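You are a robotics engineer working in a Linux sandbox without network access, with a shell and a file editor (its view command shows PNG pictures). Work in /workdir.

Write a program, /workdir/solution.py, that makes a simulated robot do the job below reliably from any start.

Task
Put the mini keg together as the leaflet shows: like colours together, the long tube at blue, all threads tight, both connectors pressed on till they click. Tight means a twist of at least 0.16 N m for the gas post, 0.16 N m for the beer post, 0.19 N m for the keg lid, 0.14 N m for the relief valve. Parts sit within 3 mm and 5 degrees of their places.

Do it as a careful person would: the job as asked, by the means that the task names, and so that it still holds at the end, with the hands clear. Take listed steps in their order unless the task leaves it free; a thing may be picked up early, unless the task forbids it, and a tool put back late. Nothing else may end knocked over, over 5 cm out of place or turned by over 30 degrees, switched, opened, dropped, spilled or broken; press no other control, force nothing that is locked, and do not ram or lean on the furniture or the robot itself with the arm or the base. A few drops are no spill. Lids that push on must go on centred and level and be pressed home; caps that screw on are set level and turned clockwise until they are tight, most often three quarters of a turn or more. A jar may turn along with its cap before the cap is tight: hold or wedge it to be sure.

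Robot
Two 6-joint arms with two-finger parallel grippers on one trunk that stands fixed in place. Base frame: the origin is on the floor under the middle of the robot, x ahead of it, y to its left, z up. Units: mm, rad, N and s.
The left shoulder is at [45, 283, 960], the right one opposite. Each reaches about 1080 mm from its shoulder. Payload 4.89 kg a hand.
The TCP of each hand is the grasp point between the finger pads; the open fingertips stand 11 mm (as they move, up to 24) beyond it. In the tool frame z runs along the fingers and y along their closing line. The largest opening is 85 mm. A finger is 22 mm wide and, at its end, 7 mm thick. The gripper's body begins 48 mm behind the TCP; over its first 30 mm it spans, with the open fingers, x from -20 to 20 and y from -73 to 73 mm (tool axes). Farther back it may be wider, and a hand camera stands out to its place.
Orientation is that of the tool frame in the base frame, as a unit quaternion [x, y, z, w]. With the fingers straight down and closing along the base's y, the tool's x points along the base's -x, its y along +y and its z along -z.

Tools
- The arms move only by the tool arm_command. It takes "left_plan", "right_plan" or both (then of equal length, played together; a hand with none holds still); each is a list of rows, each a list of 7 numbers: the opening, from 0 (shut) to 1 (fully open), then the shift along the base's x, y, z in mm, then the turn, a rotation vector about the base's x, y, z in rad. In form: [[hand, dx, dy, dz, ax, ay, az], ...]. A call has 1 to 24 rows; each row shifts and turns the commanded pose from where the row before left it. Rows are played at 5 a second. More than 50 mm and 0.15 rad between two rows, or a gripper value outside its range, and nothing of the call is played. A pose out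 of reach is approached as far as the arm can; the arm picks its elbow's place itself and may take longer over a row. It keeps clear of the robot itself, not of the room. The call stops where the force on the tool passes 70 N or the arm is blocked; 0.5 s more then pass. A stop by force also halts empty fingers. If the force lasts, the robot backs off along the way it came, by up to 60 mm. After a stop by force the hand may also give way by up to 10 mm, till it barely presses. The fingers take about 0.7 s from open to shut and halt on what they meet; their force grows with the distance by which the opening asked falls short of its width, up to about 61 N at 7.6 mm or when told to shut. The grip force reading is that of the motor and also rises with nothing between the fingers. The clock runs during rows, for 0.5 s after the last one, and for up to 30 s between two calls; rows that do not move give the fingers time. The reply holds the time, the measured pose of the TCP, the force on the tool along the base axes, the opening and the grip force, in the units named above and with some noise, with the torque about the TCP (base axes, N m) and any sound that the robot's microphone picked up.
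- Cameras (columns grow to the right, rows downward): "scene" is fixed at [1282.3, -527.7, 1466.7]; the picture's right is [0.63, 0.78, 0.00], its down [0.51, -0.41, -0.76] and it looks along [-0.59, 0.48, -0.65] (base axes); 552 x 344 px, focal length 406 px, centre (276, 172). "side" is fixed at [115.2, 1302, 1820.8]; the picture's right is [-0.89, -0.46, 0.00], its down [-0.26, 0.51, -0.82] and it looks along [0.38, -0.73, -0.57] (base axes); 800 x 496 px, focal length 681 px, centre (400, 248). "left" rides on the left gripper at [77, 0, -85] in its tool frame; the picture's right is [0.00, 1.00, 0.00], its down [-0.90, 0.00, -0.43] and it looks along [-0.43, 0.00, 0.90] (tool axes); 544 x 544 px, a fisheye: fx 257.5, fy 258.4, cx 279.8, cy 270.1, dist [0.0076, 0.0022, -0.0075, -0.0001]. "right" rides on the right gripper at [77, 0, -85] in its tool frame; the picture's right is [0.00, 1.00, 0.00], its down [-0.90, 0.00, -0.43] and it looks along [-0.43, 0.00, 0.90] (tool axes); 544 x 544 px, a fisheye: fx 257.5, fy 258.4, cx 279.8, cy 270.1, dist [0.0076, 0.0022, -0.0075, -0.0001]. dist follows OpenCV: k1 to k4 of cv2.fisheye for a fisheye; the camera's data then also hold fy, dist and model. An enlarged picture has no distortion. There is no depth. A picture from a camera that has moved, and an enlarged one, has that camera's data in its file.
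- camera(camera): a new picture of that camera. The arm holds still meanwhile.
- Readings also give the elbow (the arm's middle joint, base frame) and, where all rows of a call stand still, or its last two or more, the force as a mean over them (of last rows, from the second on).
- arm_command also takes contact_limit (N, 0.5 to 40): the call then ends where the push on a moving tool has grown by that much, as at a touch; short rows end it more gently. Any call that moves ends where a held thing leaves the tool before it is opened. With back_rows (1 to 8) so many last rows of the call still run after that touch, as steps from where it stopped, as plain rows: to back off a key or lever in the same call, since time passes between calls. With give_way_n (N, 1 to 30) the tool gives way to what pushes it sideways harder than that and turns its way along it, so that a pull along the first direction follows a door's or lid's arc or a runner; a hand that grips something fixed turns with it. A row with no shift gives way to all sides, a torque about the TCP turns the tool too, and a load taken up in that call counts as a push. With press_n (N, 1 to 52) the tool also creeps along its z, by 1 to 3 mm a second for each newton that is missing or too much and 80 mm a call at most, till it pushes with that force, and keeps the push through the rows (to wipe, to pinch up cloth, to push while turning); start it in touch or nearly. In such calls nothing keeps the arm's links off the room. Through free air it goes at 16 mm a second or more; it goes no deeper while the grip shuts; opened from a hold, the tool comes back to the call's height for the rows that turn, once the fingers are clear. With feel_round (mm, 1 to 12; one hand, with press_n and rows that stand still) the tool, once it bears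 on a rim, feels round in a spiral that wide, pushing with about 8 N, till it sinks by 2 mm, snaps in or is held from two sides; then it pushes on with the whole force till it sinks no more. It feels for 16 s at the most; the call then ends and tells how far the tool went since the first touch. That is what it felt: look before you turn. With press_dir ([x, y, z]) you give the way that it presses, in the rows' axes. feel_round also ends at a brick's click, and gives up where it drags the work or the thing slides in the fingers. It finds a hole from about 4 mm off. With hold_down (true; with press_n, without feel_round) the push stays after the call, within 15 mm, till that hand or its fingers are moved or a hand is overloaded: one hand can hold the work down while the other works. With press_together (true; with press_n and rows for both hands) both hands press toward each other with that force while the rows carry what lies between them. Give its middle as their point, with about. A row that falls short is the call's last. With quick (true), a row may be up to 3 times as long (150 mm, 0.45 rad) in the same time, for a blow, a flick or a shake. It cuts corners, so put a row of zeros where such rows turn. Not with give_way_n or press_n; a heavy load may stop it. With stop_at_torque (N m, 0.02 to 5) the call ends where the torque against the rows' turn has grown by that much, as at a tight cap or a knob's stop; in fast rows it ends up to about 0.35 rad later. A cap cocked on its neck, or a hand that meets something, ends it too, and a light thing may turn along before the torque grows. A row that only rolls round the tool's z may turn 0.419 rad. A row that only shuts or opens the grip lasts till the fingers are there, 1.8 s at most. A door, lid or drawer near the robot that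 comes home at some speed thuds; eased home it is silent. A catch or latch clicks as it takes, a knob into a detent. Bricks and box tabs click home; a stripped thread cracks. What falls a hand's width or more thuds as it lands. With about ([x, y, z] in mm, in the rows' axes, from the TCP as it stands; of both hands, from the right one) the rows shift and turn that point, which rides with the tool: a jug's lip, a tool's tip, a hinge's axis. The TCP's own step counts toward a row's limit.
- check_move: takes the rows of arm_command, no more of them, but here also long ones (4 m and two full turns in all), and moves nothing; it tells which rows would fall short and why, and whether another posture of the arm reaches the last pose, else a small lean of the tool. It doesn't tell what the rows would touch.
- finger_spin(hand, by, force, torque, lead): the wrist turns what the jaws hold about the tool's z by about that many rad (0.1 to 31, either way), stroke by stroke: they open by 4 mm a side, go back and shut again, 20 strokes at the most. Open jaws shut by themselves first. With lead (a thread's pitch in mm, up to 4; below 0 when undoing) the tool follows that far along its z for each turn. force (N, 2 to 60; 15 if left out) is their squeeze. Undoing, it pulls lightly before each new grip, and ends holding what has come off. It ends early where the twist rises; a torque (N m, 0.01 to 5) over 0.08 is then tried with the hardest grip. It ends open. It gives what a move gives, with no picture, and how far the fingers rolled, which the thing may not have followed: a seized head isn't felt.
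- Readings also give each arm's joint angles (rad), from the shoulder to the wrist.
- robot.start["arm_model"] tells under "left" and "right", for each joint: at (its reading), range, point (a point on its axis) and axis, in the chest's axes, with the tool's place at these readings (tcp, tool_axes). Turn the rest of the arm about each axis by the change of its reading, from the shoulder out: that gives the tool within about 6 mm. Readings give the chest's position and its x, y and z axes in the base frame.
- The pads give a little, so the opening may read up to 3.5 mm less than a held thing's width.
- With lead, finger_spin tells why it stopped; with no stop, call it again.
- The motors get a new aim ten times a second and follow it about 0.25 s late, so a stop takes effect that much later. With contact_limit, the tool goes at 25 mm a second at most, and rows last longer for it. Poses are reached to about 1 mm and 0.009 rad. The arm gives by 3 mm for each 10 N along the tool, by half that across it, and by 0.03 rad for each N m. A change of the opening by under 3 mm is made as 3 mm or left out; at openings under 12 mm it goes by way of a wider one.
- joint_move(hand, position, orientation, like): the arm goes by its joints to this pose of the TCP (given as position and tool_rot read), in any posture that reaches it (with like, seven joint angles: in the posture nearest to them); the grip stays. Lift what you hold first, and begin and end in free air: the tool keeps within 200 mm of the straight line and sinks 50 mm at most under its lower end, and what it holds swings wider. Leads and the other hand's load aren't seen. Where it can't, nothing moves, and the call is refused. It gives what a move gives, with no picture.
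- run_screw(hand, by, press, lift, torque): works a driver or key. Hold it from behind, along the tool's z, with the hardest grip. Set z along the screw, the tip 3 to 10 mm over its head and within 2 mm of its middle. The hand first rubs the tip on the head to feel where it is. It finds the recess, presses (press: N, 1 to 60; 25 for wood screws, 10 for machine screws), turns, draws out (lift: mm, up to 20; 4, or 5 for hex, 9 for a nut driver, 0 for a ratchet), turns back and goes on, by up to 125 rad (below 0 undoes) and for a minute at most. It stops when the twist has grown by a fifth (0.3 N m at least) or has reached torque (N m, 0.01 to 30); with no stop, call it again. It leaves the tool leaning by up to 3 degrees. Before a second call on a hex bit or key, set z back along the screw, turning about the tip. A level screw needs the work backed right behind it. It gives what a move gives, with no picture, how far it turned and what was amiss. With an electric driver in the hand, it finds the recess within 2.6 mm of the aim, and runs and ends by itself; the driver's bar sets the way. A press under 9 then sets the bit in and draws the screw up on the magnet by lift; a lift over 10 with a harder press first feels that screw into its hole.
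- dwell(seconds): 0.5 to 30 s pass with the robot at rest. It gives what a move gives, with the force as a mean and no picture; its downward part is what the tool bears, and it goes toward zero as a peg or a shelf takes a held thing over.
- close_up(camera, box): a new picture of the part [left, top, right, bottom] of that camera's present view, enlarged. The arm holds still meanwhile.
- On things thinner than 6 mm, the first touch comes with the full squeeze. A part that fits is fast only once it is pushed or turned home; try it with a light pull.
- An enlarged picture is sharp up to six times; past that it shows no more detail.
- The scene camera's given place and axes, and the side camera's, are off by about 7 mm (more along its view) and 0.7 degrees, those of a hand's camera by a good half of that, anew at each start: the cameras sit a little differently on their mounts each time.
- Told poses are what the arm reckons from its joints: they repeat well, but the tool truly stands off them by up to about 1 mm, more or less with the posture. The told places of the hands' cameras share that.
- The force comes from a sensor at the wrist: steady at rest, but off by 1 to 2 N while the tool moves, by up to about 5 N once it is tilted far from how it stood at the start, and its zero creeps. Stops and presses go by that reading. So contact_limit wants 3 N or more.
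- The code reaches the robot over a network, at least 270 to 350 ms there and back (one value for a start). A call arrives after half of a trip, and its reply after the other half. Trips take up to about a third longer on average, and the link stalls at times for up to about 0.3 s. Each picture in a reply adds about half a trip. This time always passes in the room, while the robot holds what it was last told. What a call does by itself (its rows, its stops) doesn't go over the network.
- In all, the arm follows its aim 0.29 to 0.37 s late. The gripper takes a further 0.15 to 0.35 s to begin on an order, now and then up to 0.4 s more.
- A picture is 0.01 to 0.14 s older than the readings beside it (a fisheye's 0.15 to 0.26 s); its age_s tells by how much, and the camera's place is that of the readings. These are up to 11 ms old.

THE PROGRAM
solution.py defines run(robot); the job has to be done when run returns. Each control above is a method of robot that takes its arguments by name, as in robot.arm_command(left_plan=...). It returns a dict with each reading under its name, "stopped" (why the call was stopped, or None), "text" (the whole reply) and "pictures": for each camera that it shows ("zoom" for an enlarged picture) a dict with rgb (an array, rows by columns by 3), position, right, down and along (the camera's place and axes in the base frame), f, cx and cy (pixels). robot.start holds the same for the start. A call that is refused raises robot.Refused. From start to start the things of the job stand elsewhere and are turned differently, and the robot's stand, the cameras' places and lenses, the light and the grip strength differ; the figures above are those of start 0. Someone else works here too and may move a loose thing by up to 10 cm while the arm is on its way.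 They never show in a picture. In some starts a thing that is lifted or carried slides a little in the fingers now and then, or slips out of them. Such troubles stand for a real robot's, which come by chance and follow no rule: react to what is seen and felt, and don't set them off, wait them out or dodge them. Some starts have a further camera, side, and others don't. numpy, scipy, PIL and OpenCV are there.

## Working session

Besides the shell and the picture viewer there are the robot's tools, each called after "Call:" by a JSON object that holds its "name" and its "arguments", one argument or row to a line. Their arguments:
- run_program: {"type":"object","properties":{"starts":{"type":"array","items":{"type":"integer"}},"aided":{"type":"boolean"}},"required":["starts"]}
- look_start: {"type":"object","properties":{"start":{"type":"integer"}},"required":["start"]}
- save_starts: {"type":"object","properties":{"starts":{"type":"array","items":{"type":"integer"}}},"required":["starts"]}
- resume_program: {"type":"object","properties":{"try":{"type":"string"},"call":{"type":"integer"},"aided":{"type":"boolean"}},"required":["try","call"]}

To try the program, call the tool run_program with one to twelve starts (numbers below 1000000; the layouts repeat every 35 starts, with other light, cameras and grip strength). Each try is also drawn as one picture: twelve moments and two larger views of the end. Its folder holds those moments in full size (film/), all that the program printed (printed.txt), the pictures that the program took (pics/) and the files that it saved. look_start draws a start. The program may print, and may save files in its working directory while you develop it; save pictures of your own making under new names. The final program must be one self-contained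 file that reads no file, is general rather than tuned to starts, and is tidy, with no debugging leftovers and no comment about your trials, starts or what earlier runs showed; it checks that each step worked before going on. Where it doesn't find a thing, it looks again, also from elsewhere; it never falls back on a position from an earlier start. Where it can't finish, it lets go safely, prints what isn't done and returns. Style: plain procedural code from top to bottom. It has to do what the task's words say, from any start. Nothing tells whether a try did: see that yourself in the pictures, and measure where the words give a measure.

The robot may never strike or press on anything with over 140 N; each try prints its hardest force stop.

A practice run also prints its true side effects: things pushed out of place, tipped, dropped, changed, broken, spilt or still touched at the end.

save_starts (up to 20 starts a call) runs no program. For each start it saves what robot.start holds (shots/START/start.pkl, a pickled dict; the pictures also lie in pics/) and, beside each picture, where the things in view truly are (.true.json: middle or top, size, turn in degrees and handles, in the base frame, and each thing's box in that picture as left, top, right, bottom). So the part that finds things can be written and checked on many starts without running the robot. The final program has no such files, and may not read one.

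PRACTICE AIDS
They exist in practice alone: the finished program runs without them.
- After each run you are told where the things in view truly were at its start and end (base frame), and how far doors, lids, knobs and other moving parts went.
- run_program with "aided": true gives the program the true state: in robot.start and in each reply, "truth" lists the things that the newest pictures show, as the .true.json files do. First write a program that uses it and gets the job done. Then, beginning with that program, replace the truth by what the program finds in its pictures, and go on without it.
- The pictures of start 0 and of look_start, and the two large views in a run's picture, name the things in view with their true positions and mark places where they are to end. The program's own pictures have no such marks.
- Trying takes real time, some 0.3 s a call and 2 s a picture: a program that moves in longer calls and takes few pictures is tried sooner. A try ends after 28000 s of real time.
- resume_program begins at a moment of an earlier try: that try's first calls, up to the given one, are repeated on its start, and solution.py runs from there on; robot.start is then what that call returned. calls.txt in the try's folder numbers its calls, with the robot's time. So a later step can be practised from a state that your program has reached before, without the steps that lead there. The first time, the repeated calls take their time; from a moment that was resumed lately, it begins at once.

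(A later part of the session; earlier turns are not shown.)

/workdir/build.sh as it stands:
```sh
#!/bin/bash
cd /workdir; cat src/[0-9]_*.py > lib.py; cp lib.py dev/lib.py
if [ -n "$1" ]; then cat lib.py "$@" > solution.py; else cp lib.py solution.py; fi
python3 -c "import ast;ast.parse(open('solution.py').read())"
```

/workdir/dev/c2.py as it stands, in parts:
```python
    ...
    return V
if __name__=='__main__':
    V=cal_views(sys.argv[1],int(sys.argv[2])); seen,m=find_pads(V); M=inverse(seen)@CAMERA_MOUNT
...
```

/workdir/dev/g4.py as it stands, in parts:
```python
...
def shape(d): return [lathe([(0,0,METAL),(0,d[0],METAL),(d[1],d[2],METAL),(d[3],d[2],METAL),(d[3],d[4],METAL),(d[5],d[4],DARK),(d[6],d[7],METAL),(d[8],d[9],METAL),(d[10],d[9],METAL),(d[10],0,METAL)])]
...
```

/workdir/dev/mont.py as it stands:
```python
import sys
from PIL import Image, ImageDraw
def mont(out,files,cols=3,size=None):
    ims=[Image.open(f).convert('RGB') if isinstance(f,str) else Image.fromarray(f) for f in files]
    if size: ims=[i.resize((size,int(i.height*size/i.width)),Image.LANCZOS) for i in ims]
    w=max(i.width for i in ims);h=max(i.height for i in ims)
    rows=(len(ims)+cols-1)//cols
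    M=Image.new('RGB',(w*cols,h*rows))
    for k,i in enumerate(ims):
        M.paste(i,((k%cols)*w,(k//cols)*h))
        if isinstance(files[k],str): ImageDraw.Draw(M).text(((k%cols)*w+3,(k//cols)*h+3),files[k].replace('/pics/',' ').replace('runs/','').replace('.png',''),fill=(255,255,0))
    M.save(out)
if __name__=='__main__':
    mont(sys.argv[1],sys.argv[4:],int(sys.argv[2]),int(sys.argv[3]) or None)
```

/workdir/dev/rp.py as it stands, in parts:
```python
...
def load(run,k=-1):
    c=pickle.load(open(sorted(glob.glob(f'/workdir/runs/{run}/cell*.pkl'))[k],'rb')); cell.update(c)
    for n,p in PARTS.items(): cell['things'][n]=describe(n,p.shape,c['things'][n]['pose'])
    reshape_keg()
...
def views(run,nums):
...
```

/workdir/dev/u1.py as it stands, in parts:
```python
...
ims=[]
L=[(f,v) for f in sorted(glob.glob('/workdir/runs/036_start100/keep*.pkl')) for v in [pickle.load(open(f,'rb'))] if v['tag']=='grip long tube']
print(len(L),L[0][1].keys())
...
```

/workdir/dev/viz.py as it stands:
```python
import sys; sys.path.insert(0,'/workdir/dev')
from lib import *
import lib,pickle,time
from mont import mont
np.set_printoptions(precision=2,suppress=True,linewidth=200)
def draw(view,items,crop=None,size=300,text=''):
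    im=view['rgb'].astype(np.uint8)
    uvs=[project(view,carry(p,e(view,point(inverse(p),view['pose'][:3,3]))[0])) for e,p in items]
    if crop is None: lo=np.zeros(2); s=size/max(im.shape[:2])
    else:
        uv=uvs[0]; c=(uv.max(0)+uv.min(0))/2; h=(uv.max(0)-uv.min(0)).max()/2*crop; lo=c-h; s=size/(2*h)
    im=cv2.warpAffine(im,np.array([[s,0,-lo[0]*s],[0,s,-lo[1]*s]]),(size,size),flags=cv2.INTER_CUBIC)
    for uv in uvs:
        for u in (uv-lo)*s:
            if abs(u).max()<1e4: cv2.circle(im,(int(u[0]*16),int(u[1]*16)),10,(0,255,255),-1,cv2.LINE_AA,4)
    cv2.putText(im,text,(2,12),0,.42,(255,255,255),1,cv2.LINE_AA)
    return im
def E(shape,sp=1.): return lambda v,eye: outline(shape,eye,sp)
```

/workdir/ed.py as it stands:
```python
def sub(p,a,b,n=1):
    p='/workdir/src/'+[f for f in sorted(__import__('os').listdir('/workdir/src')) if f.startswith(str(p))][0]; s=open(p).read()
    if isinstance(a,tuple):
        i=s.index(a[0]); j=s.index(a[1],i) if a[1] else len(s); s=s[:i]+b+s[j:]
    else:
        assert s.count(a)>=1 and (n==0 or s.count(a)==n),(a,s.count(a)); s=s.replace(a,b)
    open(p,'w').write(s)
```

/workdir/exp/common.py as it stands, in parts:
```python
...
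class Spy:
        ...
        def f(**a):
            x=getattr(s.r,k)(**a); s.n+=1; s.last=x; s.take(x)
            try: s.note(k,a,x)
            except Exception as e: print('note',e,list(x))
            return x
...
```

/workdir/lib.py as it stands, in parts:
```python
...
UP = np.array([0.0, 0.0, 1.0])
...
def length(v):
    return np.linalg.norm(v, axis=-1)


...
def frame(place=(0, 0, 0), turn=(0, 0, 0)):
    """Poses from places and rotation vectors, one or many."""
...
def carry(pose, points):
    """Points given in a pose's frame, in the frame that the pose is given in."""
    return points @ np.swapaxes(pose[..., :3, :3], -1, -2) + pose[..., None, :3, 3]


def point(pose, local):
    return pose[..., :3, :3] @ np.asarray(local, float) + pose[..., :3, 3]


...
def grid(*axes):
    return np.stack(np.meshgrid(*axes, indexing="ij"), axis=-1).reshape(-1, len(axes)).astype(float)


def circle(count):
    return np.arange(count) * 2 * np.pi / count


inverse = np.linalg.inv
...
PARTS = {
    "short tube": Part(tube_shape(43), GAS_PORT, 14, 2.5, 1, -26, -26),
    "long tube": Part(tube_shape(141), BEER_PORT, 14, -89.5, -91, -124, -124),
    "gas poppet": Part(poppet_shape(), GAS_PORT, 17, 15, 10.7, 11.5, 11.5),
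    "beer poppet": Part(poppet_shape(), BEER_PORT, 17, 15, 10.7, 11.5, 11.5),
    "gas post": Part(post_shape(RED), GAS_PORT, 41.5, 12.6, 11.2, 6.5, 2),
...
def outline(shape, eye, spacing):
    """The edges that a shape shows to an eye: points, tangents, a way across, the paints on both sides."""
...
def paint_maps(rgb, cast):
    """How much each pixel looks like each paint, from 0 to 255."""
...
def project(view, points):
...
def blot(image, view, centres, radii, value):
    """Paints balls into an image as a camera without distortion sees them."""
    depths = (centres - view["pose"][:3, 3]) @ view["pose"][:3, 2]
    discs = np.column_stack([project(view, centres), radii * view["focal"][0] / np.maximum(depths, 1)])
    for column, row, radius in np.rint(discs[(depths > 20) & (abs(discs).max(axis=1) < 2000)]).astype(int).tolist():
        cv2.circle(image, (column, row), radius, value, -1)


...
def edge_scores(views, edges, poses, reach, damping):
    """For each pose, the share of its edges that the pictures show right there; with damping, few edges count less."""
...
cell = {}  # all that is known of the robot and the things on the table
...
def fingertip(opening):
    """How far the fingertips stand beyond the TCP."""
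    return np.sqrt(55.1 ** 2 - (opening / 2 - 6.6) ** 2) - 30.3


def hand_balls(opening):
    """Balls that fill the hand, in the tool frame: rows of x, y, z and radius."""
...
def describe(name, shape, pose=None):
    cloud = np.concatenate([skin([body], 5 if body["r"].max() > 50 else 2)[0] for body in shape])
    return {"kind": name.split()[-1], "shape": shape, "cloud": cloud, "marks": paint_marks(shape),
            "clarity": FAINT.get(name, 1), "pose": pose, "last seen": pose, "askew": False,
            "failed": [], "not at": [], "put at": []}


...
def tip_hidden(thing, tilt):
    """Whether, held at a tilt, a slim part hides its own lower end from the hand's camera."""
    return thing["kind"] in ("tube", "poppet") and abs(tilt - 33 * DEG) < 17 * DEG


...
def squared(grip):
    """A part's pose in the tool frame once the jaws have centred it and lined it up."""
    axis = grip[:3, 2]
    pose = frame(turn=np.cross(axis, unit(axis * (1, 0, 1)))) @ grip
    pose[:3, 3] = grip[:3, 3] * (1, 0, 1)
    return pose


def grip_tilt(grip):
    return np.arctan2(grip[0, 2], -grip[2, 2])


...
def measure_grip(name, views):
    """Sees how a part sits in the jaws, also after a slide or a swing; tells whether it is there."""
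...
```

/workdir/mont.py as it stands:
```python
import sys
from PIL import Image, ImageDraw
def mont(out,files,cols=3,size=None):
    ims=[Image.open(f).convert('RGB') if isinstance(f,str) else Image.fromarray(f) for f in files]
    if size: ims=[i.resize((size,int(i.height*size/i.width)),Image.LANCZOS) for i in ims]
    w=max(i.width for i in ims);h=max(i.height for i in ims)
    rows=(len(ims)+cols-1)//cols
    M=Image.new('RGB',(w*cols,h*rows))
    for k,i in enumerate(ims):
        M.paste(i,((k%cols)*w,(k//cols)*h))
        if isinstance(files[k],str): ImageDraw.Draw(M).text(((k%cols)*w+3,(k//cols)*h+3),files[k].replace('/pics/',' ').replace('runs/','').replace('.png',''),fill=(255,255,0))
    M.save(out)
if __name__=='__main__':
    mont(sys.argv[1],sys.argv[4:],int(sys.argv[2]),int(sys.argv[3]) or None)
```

View /workdir/pics/m.png

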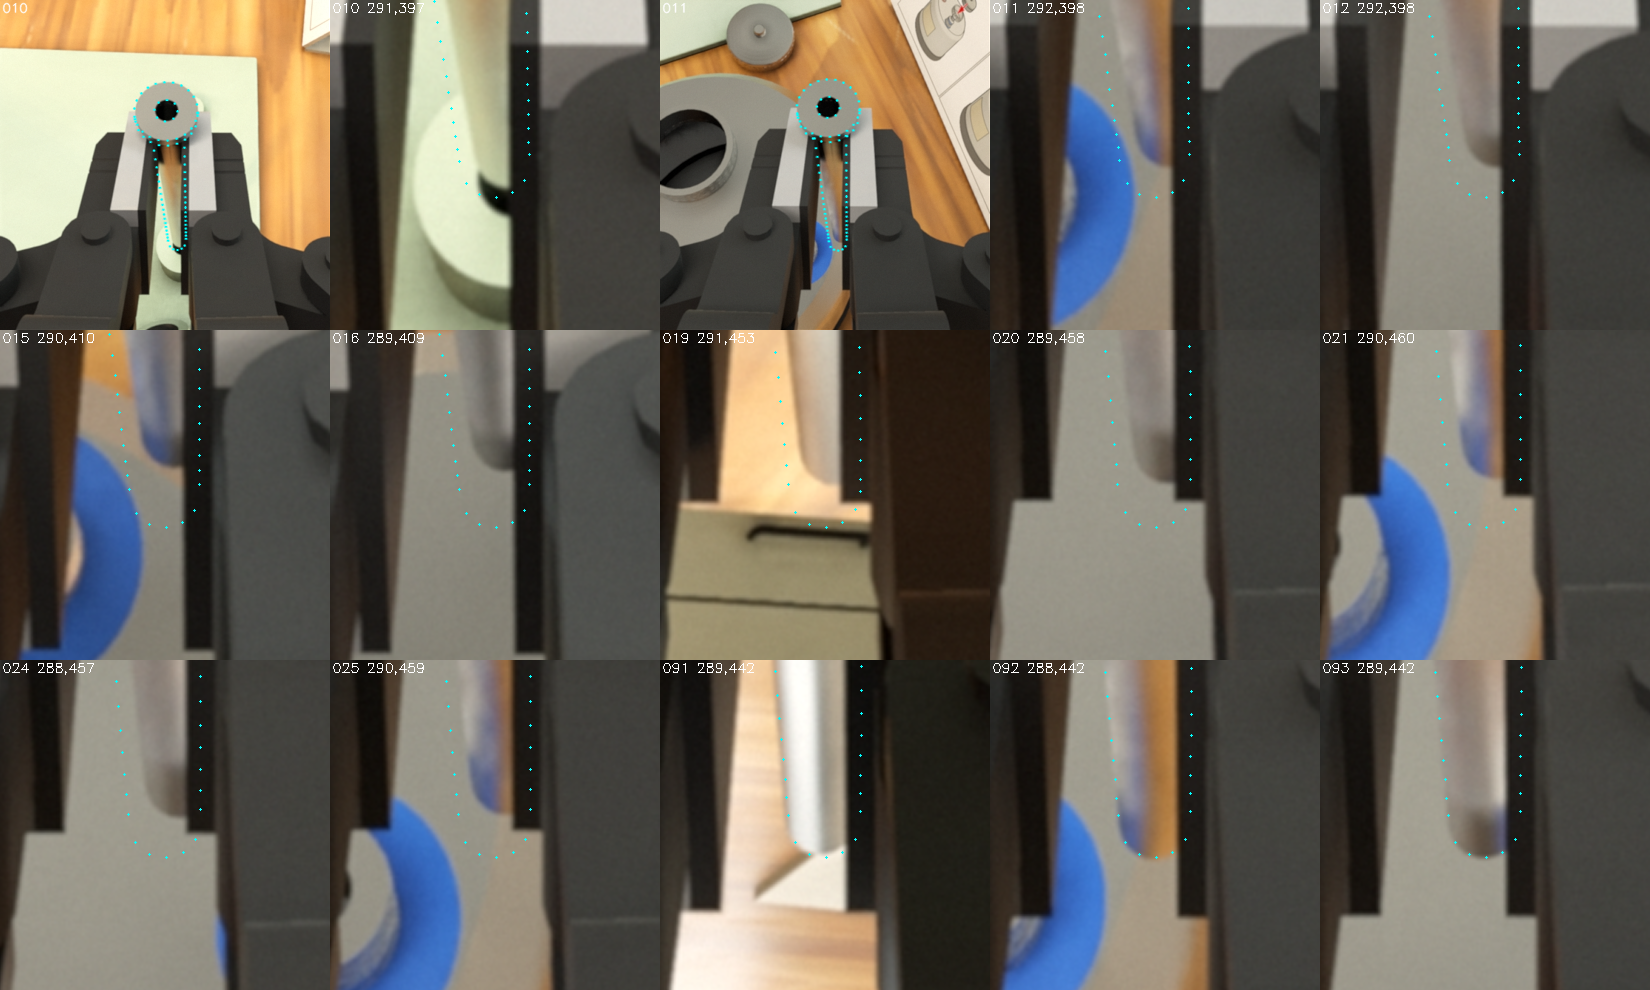

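```bash
cd /workdir; cat > dev/u2.py <<'EOF'
from viz import *
import glob,os
from multiprocessing import Pool
def scan(views,shape,grip,lat,damp=3,zmax=2.1):
    top = shape[0]["z"].max(); flange = point(grip, top * UP)
    misses = grid(np.arange(-(top // 5), top // 5, 0.5), lat)
    poses = frame(flange, misses @ [(0, 1, 0), np.cross(grip[:3, 2], (0, 1, 0))] / top) @ frame(-flange) @ grip
    columns = outline(shape, point(inverse(grip), views[0]["pose"][:3, 3]), 0.6)
    end = [column[columns[0][:, 2] < zmax] for column in columns]
    return misses,edge_scores(views, lambda *_: end, poses, 1, damp)
def job(g):
    V=[pickle.load(open(f,'rb')) for f in g]
    for v in V: v['maps']=paint_maps(v['rgb'],v['cast'])
    m,s=scan(V,V[0]['shape'],V[0]['fit'],np.arange(-2.4,2.5,.4))
    return g,m,s
if __name__=='__main__':
    G=[]
    for d in sorted(glob.glob('/workdir/runs/036_*')+glob.glob('/workdir/runs/032_*')):
        L=[(f,v['fit']) for f in sorted(glob.glob(d+'/keep*.pkl'))[:100] for v in [pickle.load(open(f,'rb'))] if v['tag']=='grip long tube']
        G+=[(a[0],b[0]) for a,b in zip(L,L[1:]) if np.array_equal(a[1],b[1])]
    R=Pool(2).map(job,G); pickle.dump(R,open('u2.pkl','wb'))
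    for g,m,s in R:
        s=s-0.04*np.minimum(abs(m)/(3,2.4),1).sum(1); b=s.argmax(); r=s[abs(m[:,0]-m[b,0])>2.5].max()
        print(g[0][14:-4].replace('_start','/').replace('keep',''),m[b],s[b].round(2),r.round(2),end=' | ')
EOF
cd dev; export OMP_NUM_THREADS=1 OPENBLAS_NUM_THREADS=1; time python3 u2.py
```

```text
032/31/009 [ 0. -0.] 0.34 0.1 | 032/34/009 [ 0. -0.] 0.37 0.09 | 032/37/009 [ 2.5 -0. ] 0.2 0.11 | 032/42/020 [ 0. -0.] 0.32 0.14 | 032/46/011 [ 2.5 -0.4] 0.18 0.08 | 032/50/015 [ 0. -0.] 0.28 0.09 | 032/52/010 [ 2.5 -0. ] 0.13 0.1 | 032/52/014 [6.  0.8] 0.16 0.06 | 032/52/019 [ 0. -0.] 0.27 0.09 | 032/56/015 [19.   2.4] 0.17 0.14 | 032/56/019 [ 7.  -1.6] 0.15 0.15 | 032/56/024 [-0.5 -2. ] 0.1 0.09 | 032/56/028 [ 1.5 -2.4] 0.13 0.08 | 032/63/009 [ 0. -0.] 0.33 0.11 | 032/64/009 [ 0.  -0.4] 0.35 0.09 | 032/67/011 [ 0. -0.] 0.32 0.13 | 036/100/011 [5.5 1.2] 0.07 0.04 | 036/100/015 [15.5  0.8] 0.07 0.07 | 036/100/020 [ 5.  -1.2] 0.08 0.07 | 036/100/024 [ 5.  -1.2] 0.1 0.07 | 036/100/029 [24.5 -1.6] 0.04 0.03 | 036/100/033 [5.5 0.8] 0.07 0.05 | 036/100/038 [ 0. -0.] 0.1 0.04 | 036/100/042 [-5.5  1.6] 0.04 0.04 | 036/100/047 [14.5  2. ] 0.04 0.04 | 036/100/051 [ 0. -0.] 0.1 0.05 | 036/100/056 [5.  0.8] 0.12 0.04 | 036/100/060 [5.5 1.6] 0.12 0.05 | 036/100/065 [22.5 -0. ] 0.05 0.03 | 036/100/069 [0.5 0.4] 0.08 0.05 | 036/100/074 [8.5 1.2] 0.16 0.09 | 036/100/078 [-2.   2.4] 0.06 0.03 | 036/100/083 [7.5 1.2] 0.06 0.06 | 036/100/087 [25. -0.] 0.05 0.04 | 036/100/092 [ 0. -0.] 0.22 0.09 | 036/101/009 [ 0. -0.] 0.36 0.1 | 036/102/011 [ 0. -0.] 0.34 0.08 | 036/102/013 [ 0. -0.] 0.34 0.08 | 036/103/009 [ 0. -0.] 0.21 0.08 | 036/104/009 [ 0. -0.] 0.23 0.09 | 036/105/011 [ 0. -0.] 0.33 0.11 | 036/106/009 [ 0. -0.] 0.25 0.08 | 036/106/013 [ 0. -0.] 0.25 0.07 | 036/107/009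 [ 0. -0.] 0.32 0.09 | 036/108/009 [ 0. -0.] 0.38 0.07 | 036/109/009 [13.5 -2. ] 0.12 0.11 | 036/110/020 [0.5 0.4] 0.19 0.12 | 036/111/011 [ 0. -0.] 0.36 0.1 | 
real	0m39.447s
user	1m4.243s
sys	0m3.281s
```

```bash
cd /workdir; python3 - <<'EOF'
from ed import sub
sub(6,'''    One camera hardly tells distance, or the lean of so short a thing as a poppet, so these are changed little.''',
'''    One camera hardly tells distance, or the swing of a slim part as a whole, so these are changed little.''')
sub(6,'''    skew = 0.4 / max(length(grip[:3, 3] - pinch), 25)
    swing = 0.002 if thing["kind"] == "poppet" or tip_hidden(thing, grip_tilt(grip)) else 0.05 * freedom
''','''    skew = 0.4 / np.clip(length(grip[:3, 3] - pinch), 25, 50)
    swing = 0.002 if thing["kind"] in ("poppet", "tube") else 0.05 * freedom
''')
sub(6,'''(-0.8, -0.4, 0, 0.4, 0.8))''','''np.linspace(-1, 1, 9) * (0.4 + top / 90))''')
sub(6,'''abs(misses) / (3, 1), 1)''','''abs(misses) / (3, misses[-1, 1]), 1)''')
sub(6,'''    if thing["kind"] == "tube":
        grip = find_tip''','''    if thing["kind"] == "tube" and not tip_hidden(thing, grip_tilt(grip)):
        grip = find_tip''')
EOF
./build.sh exp/common.py; cat > dev/u3.py <<'EOF'
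from viz import *
import glob,os,io,contextlib
from multiprocessing import Pool
lib.keep=lambda *a:0; lib.held_truth=lambda *a:0
N=sys.argv[1]
def job(d):
    L=[v for f in sorted(glob.glob(d+'/keep*.pkl'))[:100] for v in [dict(pickle.load(open(f,'rb')),f=f[-7:-4])] if v['tag']=='grip '+N]
    G=[]
    for v in L:
        v['maps']=paint_maps(v['rgb'],v['cast'])
        if G and np.array_equal(G[-1][0]['fit'],v['fit']): G[-1].append(v)
        else: G.append([v])
    cell['things']={N:describe(N,PARTS[N].shape)}; th=cell['things'][N]; th['width']=7.7; out=[]; prev=None; res=[]
    for g in G:
        if prev is None or not np.allclose(squared(prev),g[0]['known'],atol=1e-6): th['grip']=g[0]['known']; out.append('||')
        prev=g[0]['fit']; b=io.StringIO()
        with contextlib.redirect_stdout(b): measure_grip(N,g)
        e=th['grip'][:3,3]-prev[:3,3]; t=[l for l in b.getvalue().splitlines() if 'tip' in l]
        if len(g)>1: out.append('%s(%.1f %.1f %s)'%('S'*('SLIPPED' in b.getvalue()),e@np.cross((0,1,0),prev[:3,2]),e[1],t[0].split(']')[1].strip().replace('0.','.') if t else '')); res.append((g[-1],th['grip']))
    print(d[14:].replace('_start','/'),' '.join(out),flush=True)
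    return res if d[-3:] in('100','t56','109') else []
if __name__=='__main__':
    R=Pool(2).map(job,sorted(glob.glob('/workdir/runs/036_*')+glob.glob('/workdir/runs/032_*')),1); pickle.dump(sum(R,[]),open('u3.pkl','wb'))
EOF
cd dev; export OMP_NUM_THREADS=1 OPENBLAS_NUM_THREADS=1; time python3 u3.py "long tube"
```

```text
032/34 || (0.2 0.0 .35 .09)
032/31 || (-0.1 0.1 .34 .09)
032/37 || (-2.4 -0.3 .17 .09)
032/42 || (-0.3 -0.1 .29 .14)
032/50 || (0.0 0.1 .25 .1)
032/46 || (-2.4 0.4 .17 .07)
032/52 || (-2.9 0.0 .16 .1) (-6.2 -0.6 .18 .06) || (-0.1 0.0 .26 .09)
032/58 
032/56 || (-4.2 0.8 .16 .13) (-5.0 0.9 .15 .12) || (-2.0 0.2 .09 .07) (-1.7 0.2 .11 .09)
032/63 || (0.1 -0.0 .32 .11)
032/64 || (0.2 0.3 .36 .08)
032/67 || (0.2 -0.3 .26 .13)
036/101 || (0.2 0.2 .27 .1)
036/102 || (-0.0 -0.1 .27 .09) (-0.2 -0.0 .26 .07)
036/103 || (0.2 1.1 .14 .07)
036/104 || (0.7 -0.2 .23 .1)
036/105 || (-0.2 0.3 .27 .11)
036/106 || (0.2 -0.2 .21 .08) (0.1 0.1 .23 .07)
036/107 || (0.1 0.1 .31 .08)
036/108 || (0.0 -0.0 .38 .06)
036/109 || (-3.9 -0.8 .14 .1)
036/110 || (2.9 0.3 .15 .12)
036/111 || (0.1 0.1 .36 .09)
036/100 || (-3.7 -2.2 .09 .04) (-6.9 0.8 .06 .06) || S(-6.3 0.9 .13 .05) (-5.7 1.0 .14 .05) || (-4.8 -0.8 .05 .04) (-6.5 -0.8 .11 .06) || S(-10.5 -0.3 .07 .04) (-8.2 -0.5 .05 .04) || (-2.8 -1.8 .08 .06) (-7.5 -1.0 .06 .06) || (-4.7 -0.7 .13 .05) (-5.5 -1.8 .18 .05) || (-2.3 -0.3 .05 .04) (-7.2 -1.1 .06 .05) || (-9.5 -1.4 .21 .07) (-8.9 -0.9 .06 .06) || (-6.0 -0.8 .12 .04) (-4.3 -0.7 .04 .04) || (0.4 0.0 .19 .06)
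real	1m37.840s
user	2m58.225s
sys	0m2.880s
```

```bash
cd /workdir; cat > dev/u4.py <<'EOF'
from viz import *
import os
ims=[]
for v,g in pickle.load(open('u3.pkl','rb')):
    u=project(v,g[:3,3]); h=50; lo=u-h; s=220/(2*h)
    im=v['rgb'].copy(); im[v['free']==0]=(im[v['free']==0]*.6+np.array([50,0,0])).astype(np.uint8)
    im=cv2.warpAffine(im,np.array([[s,0,-lo[0]*s],[0,s,-lo[1]*s]]),(220,220),flags=cv2.INTER_CUBIC)
    for q in (project(v,carry(g,outline(v['shape'],point(inverse(g),v['pose'][:3,3]),1.5)[0]))-lo)*s: cv2.circle(im,(int(q[0]),int(q[1])),1,(0,255,255),-1)
    cv2.putText(im,v['f'],(2,12),0,.45,(255,255,255)); ims.append(im)
os.remove('/workdir/pics/m.png'); mont('/workdir/pics/m.png',ims,8)
EOF
cd dev; python3 u4.py
```

```text
(no output)
```

View /workdir/pics/m.png

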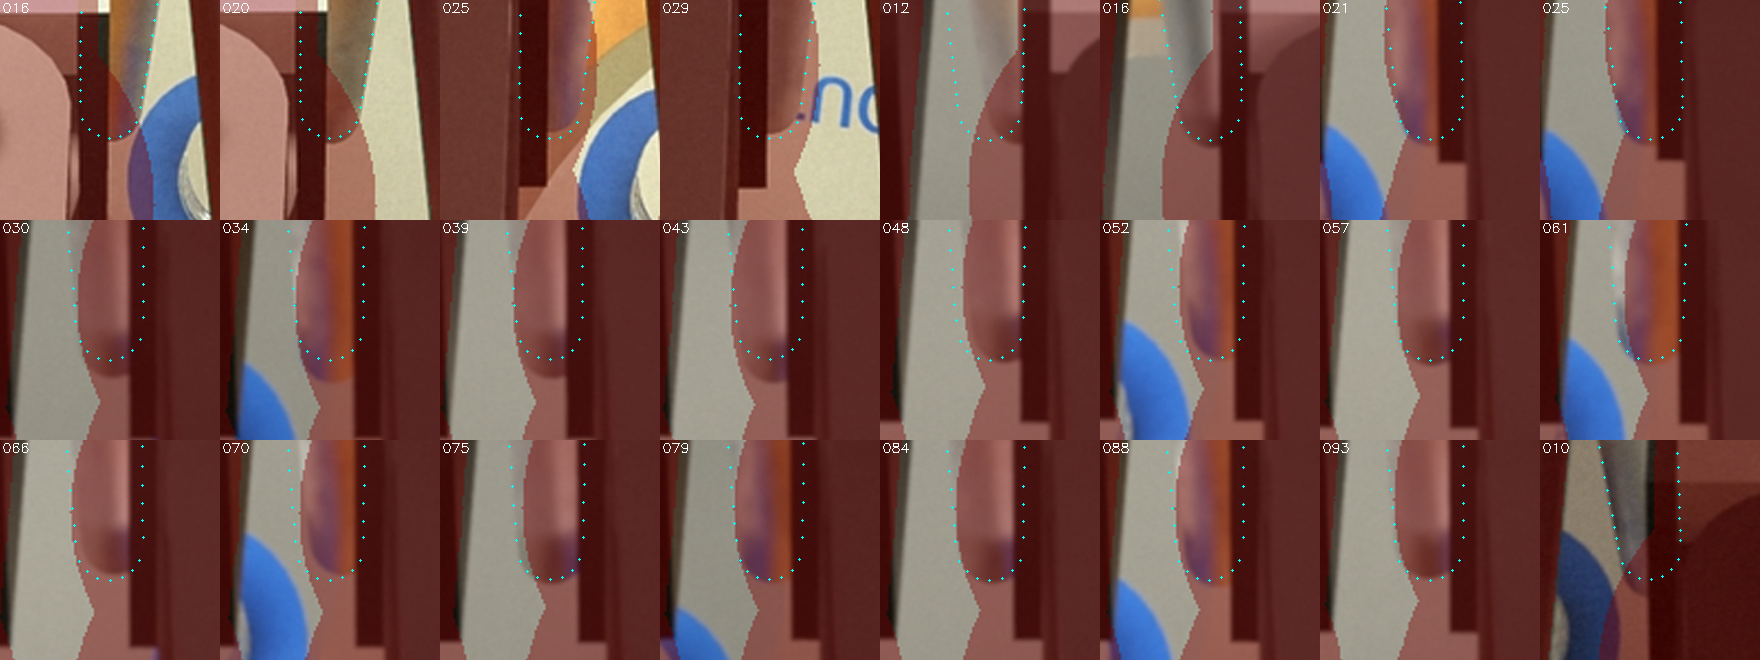

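```bash
cd /workdir; python3 - <<'EOF'
from ed import sub
sub(3,('''    balls = hand_balls(view["opening"])
''','''    view["beside fingers"]'''),'''    mask_fingers(view, tool)
''')
sub(3,'''def snapshot(''','''def mask_fingers(view, tool):
    """Marks what the fingers hide of a picture, leaving the slit between them free."""
    half = view["opening"] / 2
    balls = hand_balls(view["opening"])
    balls = balls[balls[:, 2] > -80]
    slim = balls[:, 3] < 10
    balls[slim, 1] = np.copysign(np.maximum(abs(balls[slim, 1]), half + balls[slim, 3] + 1), balls[slim, 1])
    blot(view["free"], view, carry(tool, balls[:, :3]), balls[:, 3] + 0.5 * (balls[:, 3] > 4) - (abs(balls[:, 3] - 3.3) < 0.1), 0)
    pad = grid((-11.2, 11.2), (-0.35, 7), (0, -38)) + (0, half, fingertip(view["opening"]))
    for corners in (pad, pad * (1, -1, 1)):
        cv2.fillConvexPoly(view["free"], cv2.convexHull(np.rint(project(view, carry(tool, corners))).astype(np.int32)), 0)


def snapshot(''')
sub(3,'''    balls = balls[balls[:, 2] > -80]
    slim = balls[:, 3] < 10
''','''    balls = balls[(balls[:, 2] > -80) & (balls[:, 3] > 4)]
    slim = balls[:, 3] < 10
''')
sub(3,'''balls[:, 3] + 0.5 * (balls[:, 3] > 4) - (abs(balls[:, 3] - 3.3) < 0.1), 0)''','''balls[:, 3] + 0.5, 0)''')
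sub(3,'''pad = grid((-11.2, 11.2), (-0.35, 7), (0, -38))''','''pad = grid((-11.3, 11.3), (-0.4, 7.1), (0.4, -38))''')
EOF
./build.sh exp/common.py; cd dev; sed -i "s/v\['maps'\]=paint_maps(v\['rgb'\],v\['cast'\])/v['maps']=paint_maps(v['rgb'],v['cast']); v['free']=np.ones_like(v['free']); mask_fingers(v,np.eye(4))/" u3.py; export OMP_NUM_THREADS=1 OPENBLAS_NUM_THREADS=1; python3 u3.py "long tube" | tr '\n' ' '; python3 u4.py
```

```text
032/34 || (0.2 0.1 .35 .09) 032/31 || (-0.1 0.0 .3 .11) 032/37 || (-2.4 0.1 .25 .06) 032/42 || (-0.2 -0.0 .34 .11) 032/46 || (-2.4 0.3 .3 .1) 032/50 || (0.1 0.1 .25 .09) 032/52 || (-2.5 -0.1 .16 .15) (-6.3 -0.6 .21 .07) || (-0.4 -0.1 .27 .07) 032/58  032/56 || (-4.1 0.8 .32 .12) (-4.6 0.9 .33 .1) || (-2.7 0.0 .25 .13) (-2.4 0.2 .3 .11) 032/63 || (-0.2 -0.1 .26 .07) 032/64 || (0.1 0.4 .33 .1) 032/67 || (-0.3 0.1 .27 .15) 036/101 || (-0.2 -0.2 .25 .11) 036/102 || S(-0.0 0.0 .34 .07) (0.0 -0.1 .36 .08) 036/103 || (0.3 0.3 .21 .09) 036/104 || (0.5 -0.2 .33 .07) 036/105 || (0.1 0.1 .37 .12) 036/106 || (0.1 0.0 .32 .08) (0.1 -0.0 .34 .06) 036/107 || (0.1 0.0 .31 .09) 036/108 || (0.0 -0.0 .38 .06) 036/109 || (-1.9 -0.6 .19 .12) 036/110 || (-0.3 -0.2 .32 .12) 036/111 || (0.0 0.0 .4 .09) 036/100 || (-3.2 1.7 .24 .08) (-6.4 1.0 .29 .08) || S(-5.5 1.1 .19 .09) (-5.2 1.1 .26 .05) || (-2.7 0.0 .25 .06) (-4.3 -0.6 .3 .06) || (-7.8 0.3 .31 .06) (-4.6 0.4 .25 .06) || (-2.8 -0.2 .3 .08) (-7.5 0.5 .3 .07) || (-4.1 -0.5 .27 .09) (-5.2 -1.3 .24 .06) || (-2.9 0.3 .26 .06) (-7.9 0.5 .29 .06) || (-8.1 -1.2 .25 .07) (-7.5 -0.5 .26 .06) || (-5.9 -0.9 .21 .06) (-4.0 0.1 .27 .07) || (0.0 -0.1 .31 .06) 
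```

View /workdir/pics/m.png

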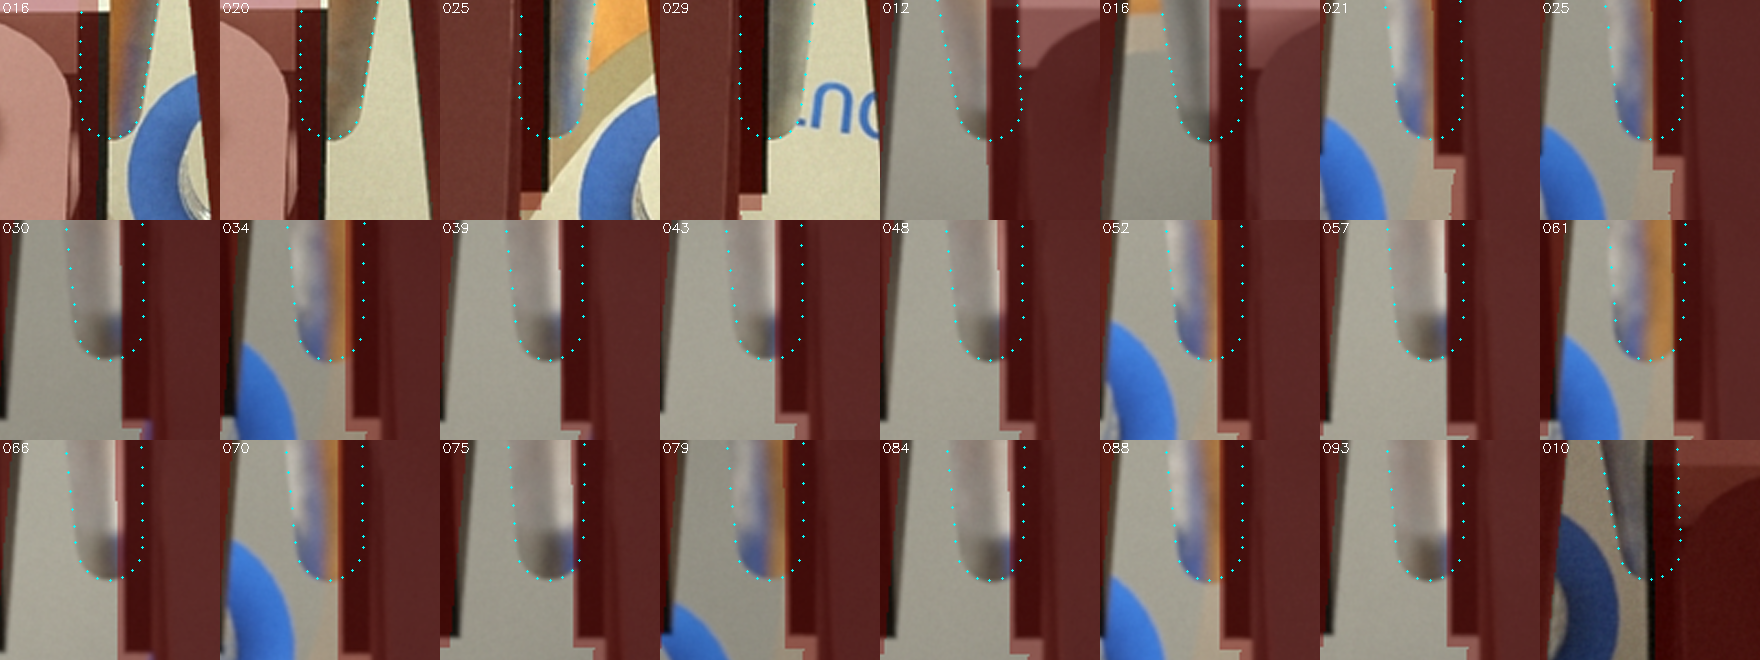

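```bash
cd /workdir; wc -l src/*.py; cat strip.py; cat build.sh
```

```text
   262 src/1_base.py
   159 src/2_fit.py
   388 src/3_robot.py
   462 src/4_find.py
   176 src/5_plan.py
   274 src/6_handle.py
   171 src/7_seat.py
   101 src/8_fasten.py
   252 src/9_run.py
  2245 total
import glob
s=''.join(open(f).read() for f in sorted(glob.glob('/workdir/src/[0-9]_*.py')))
s=''.join(l for l in s.splitlines(True) if not l.rstrip().endswith('# DEBUG'))
compile(s,'solution.py','exec'); assert 'DEBUG' not in s
open('/workdir/solution.py','w').write(s); print(len(s.splitlines()),'lines')
#!/bin/bash
cd /workdir; cat src/[0-9]_*.py > lib.py; cp lib.py dev/lib.py
if [ -n "$1" ]; then cat lib.py "$@" > solution.py; else cp lib.py solution.py; fi
python3 -c "import ast;ast.parse(open('solution.py').read())"
```

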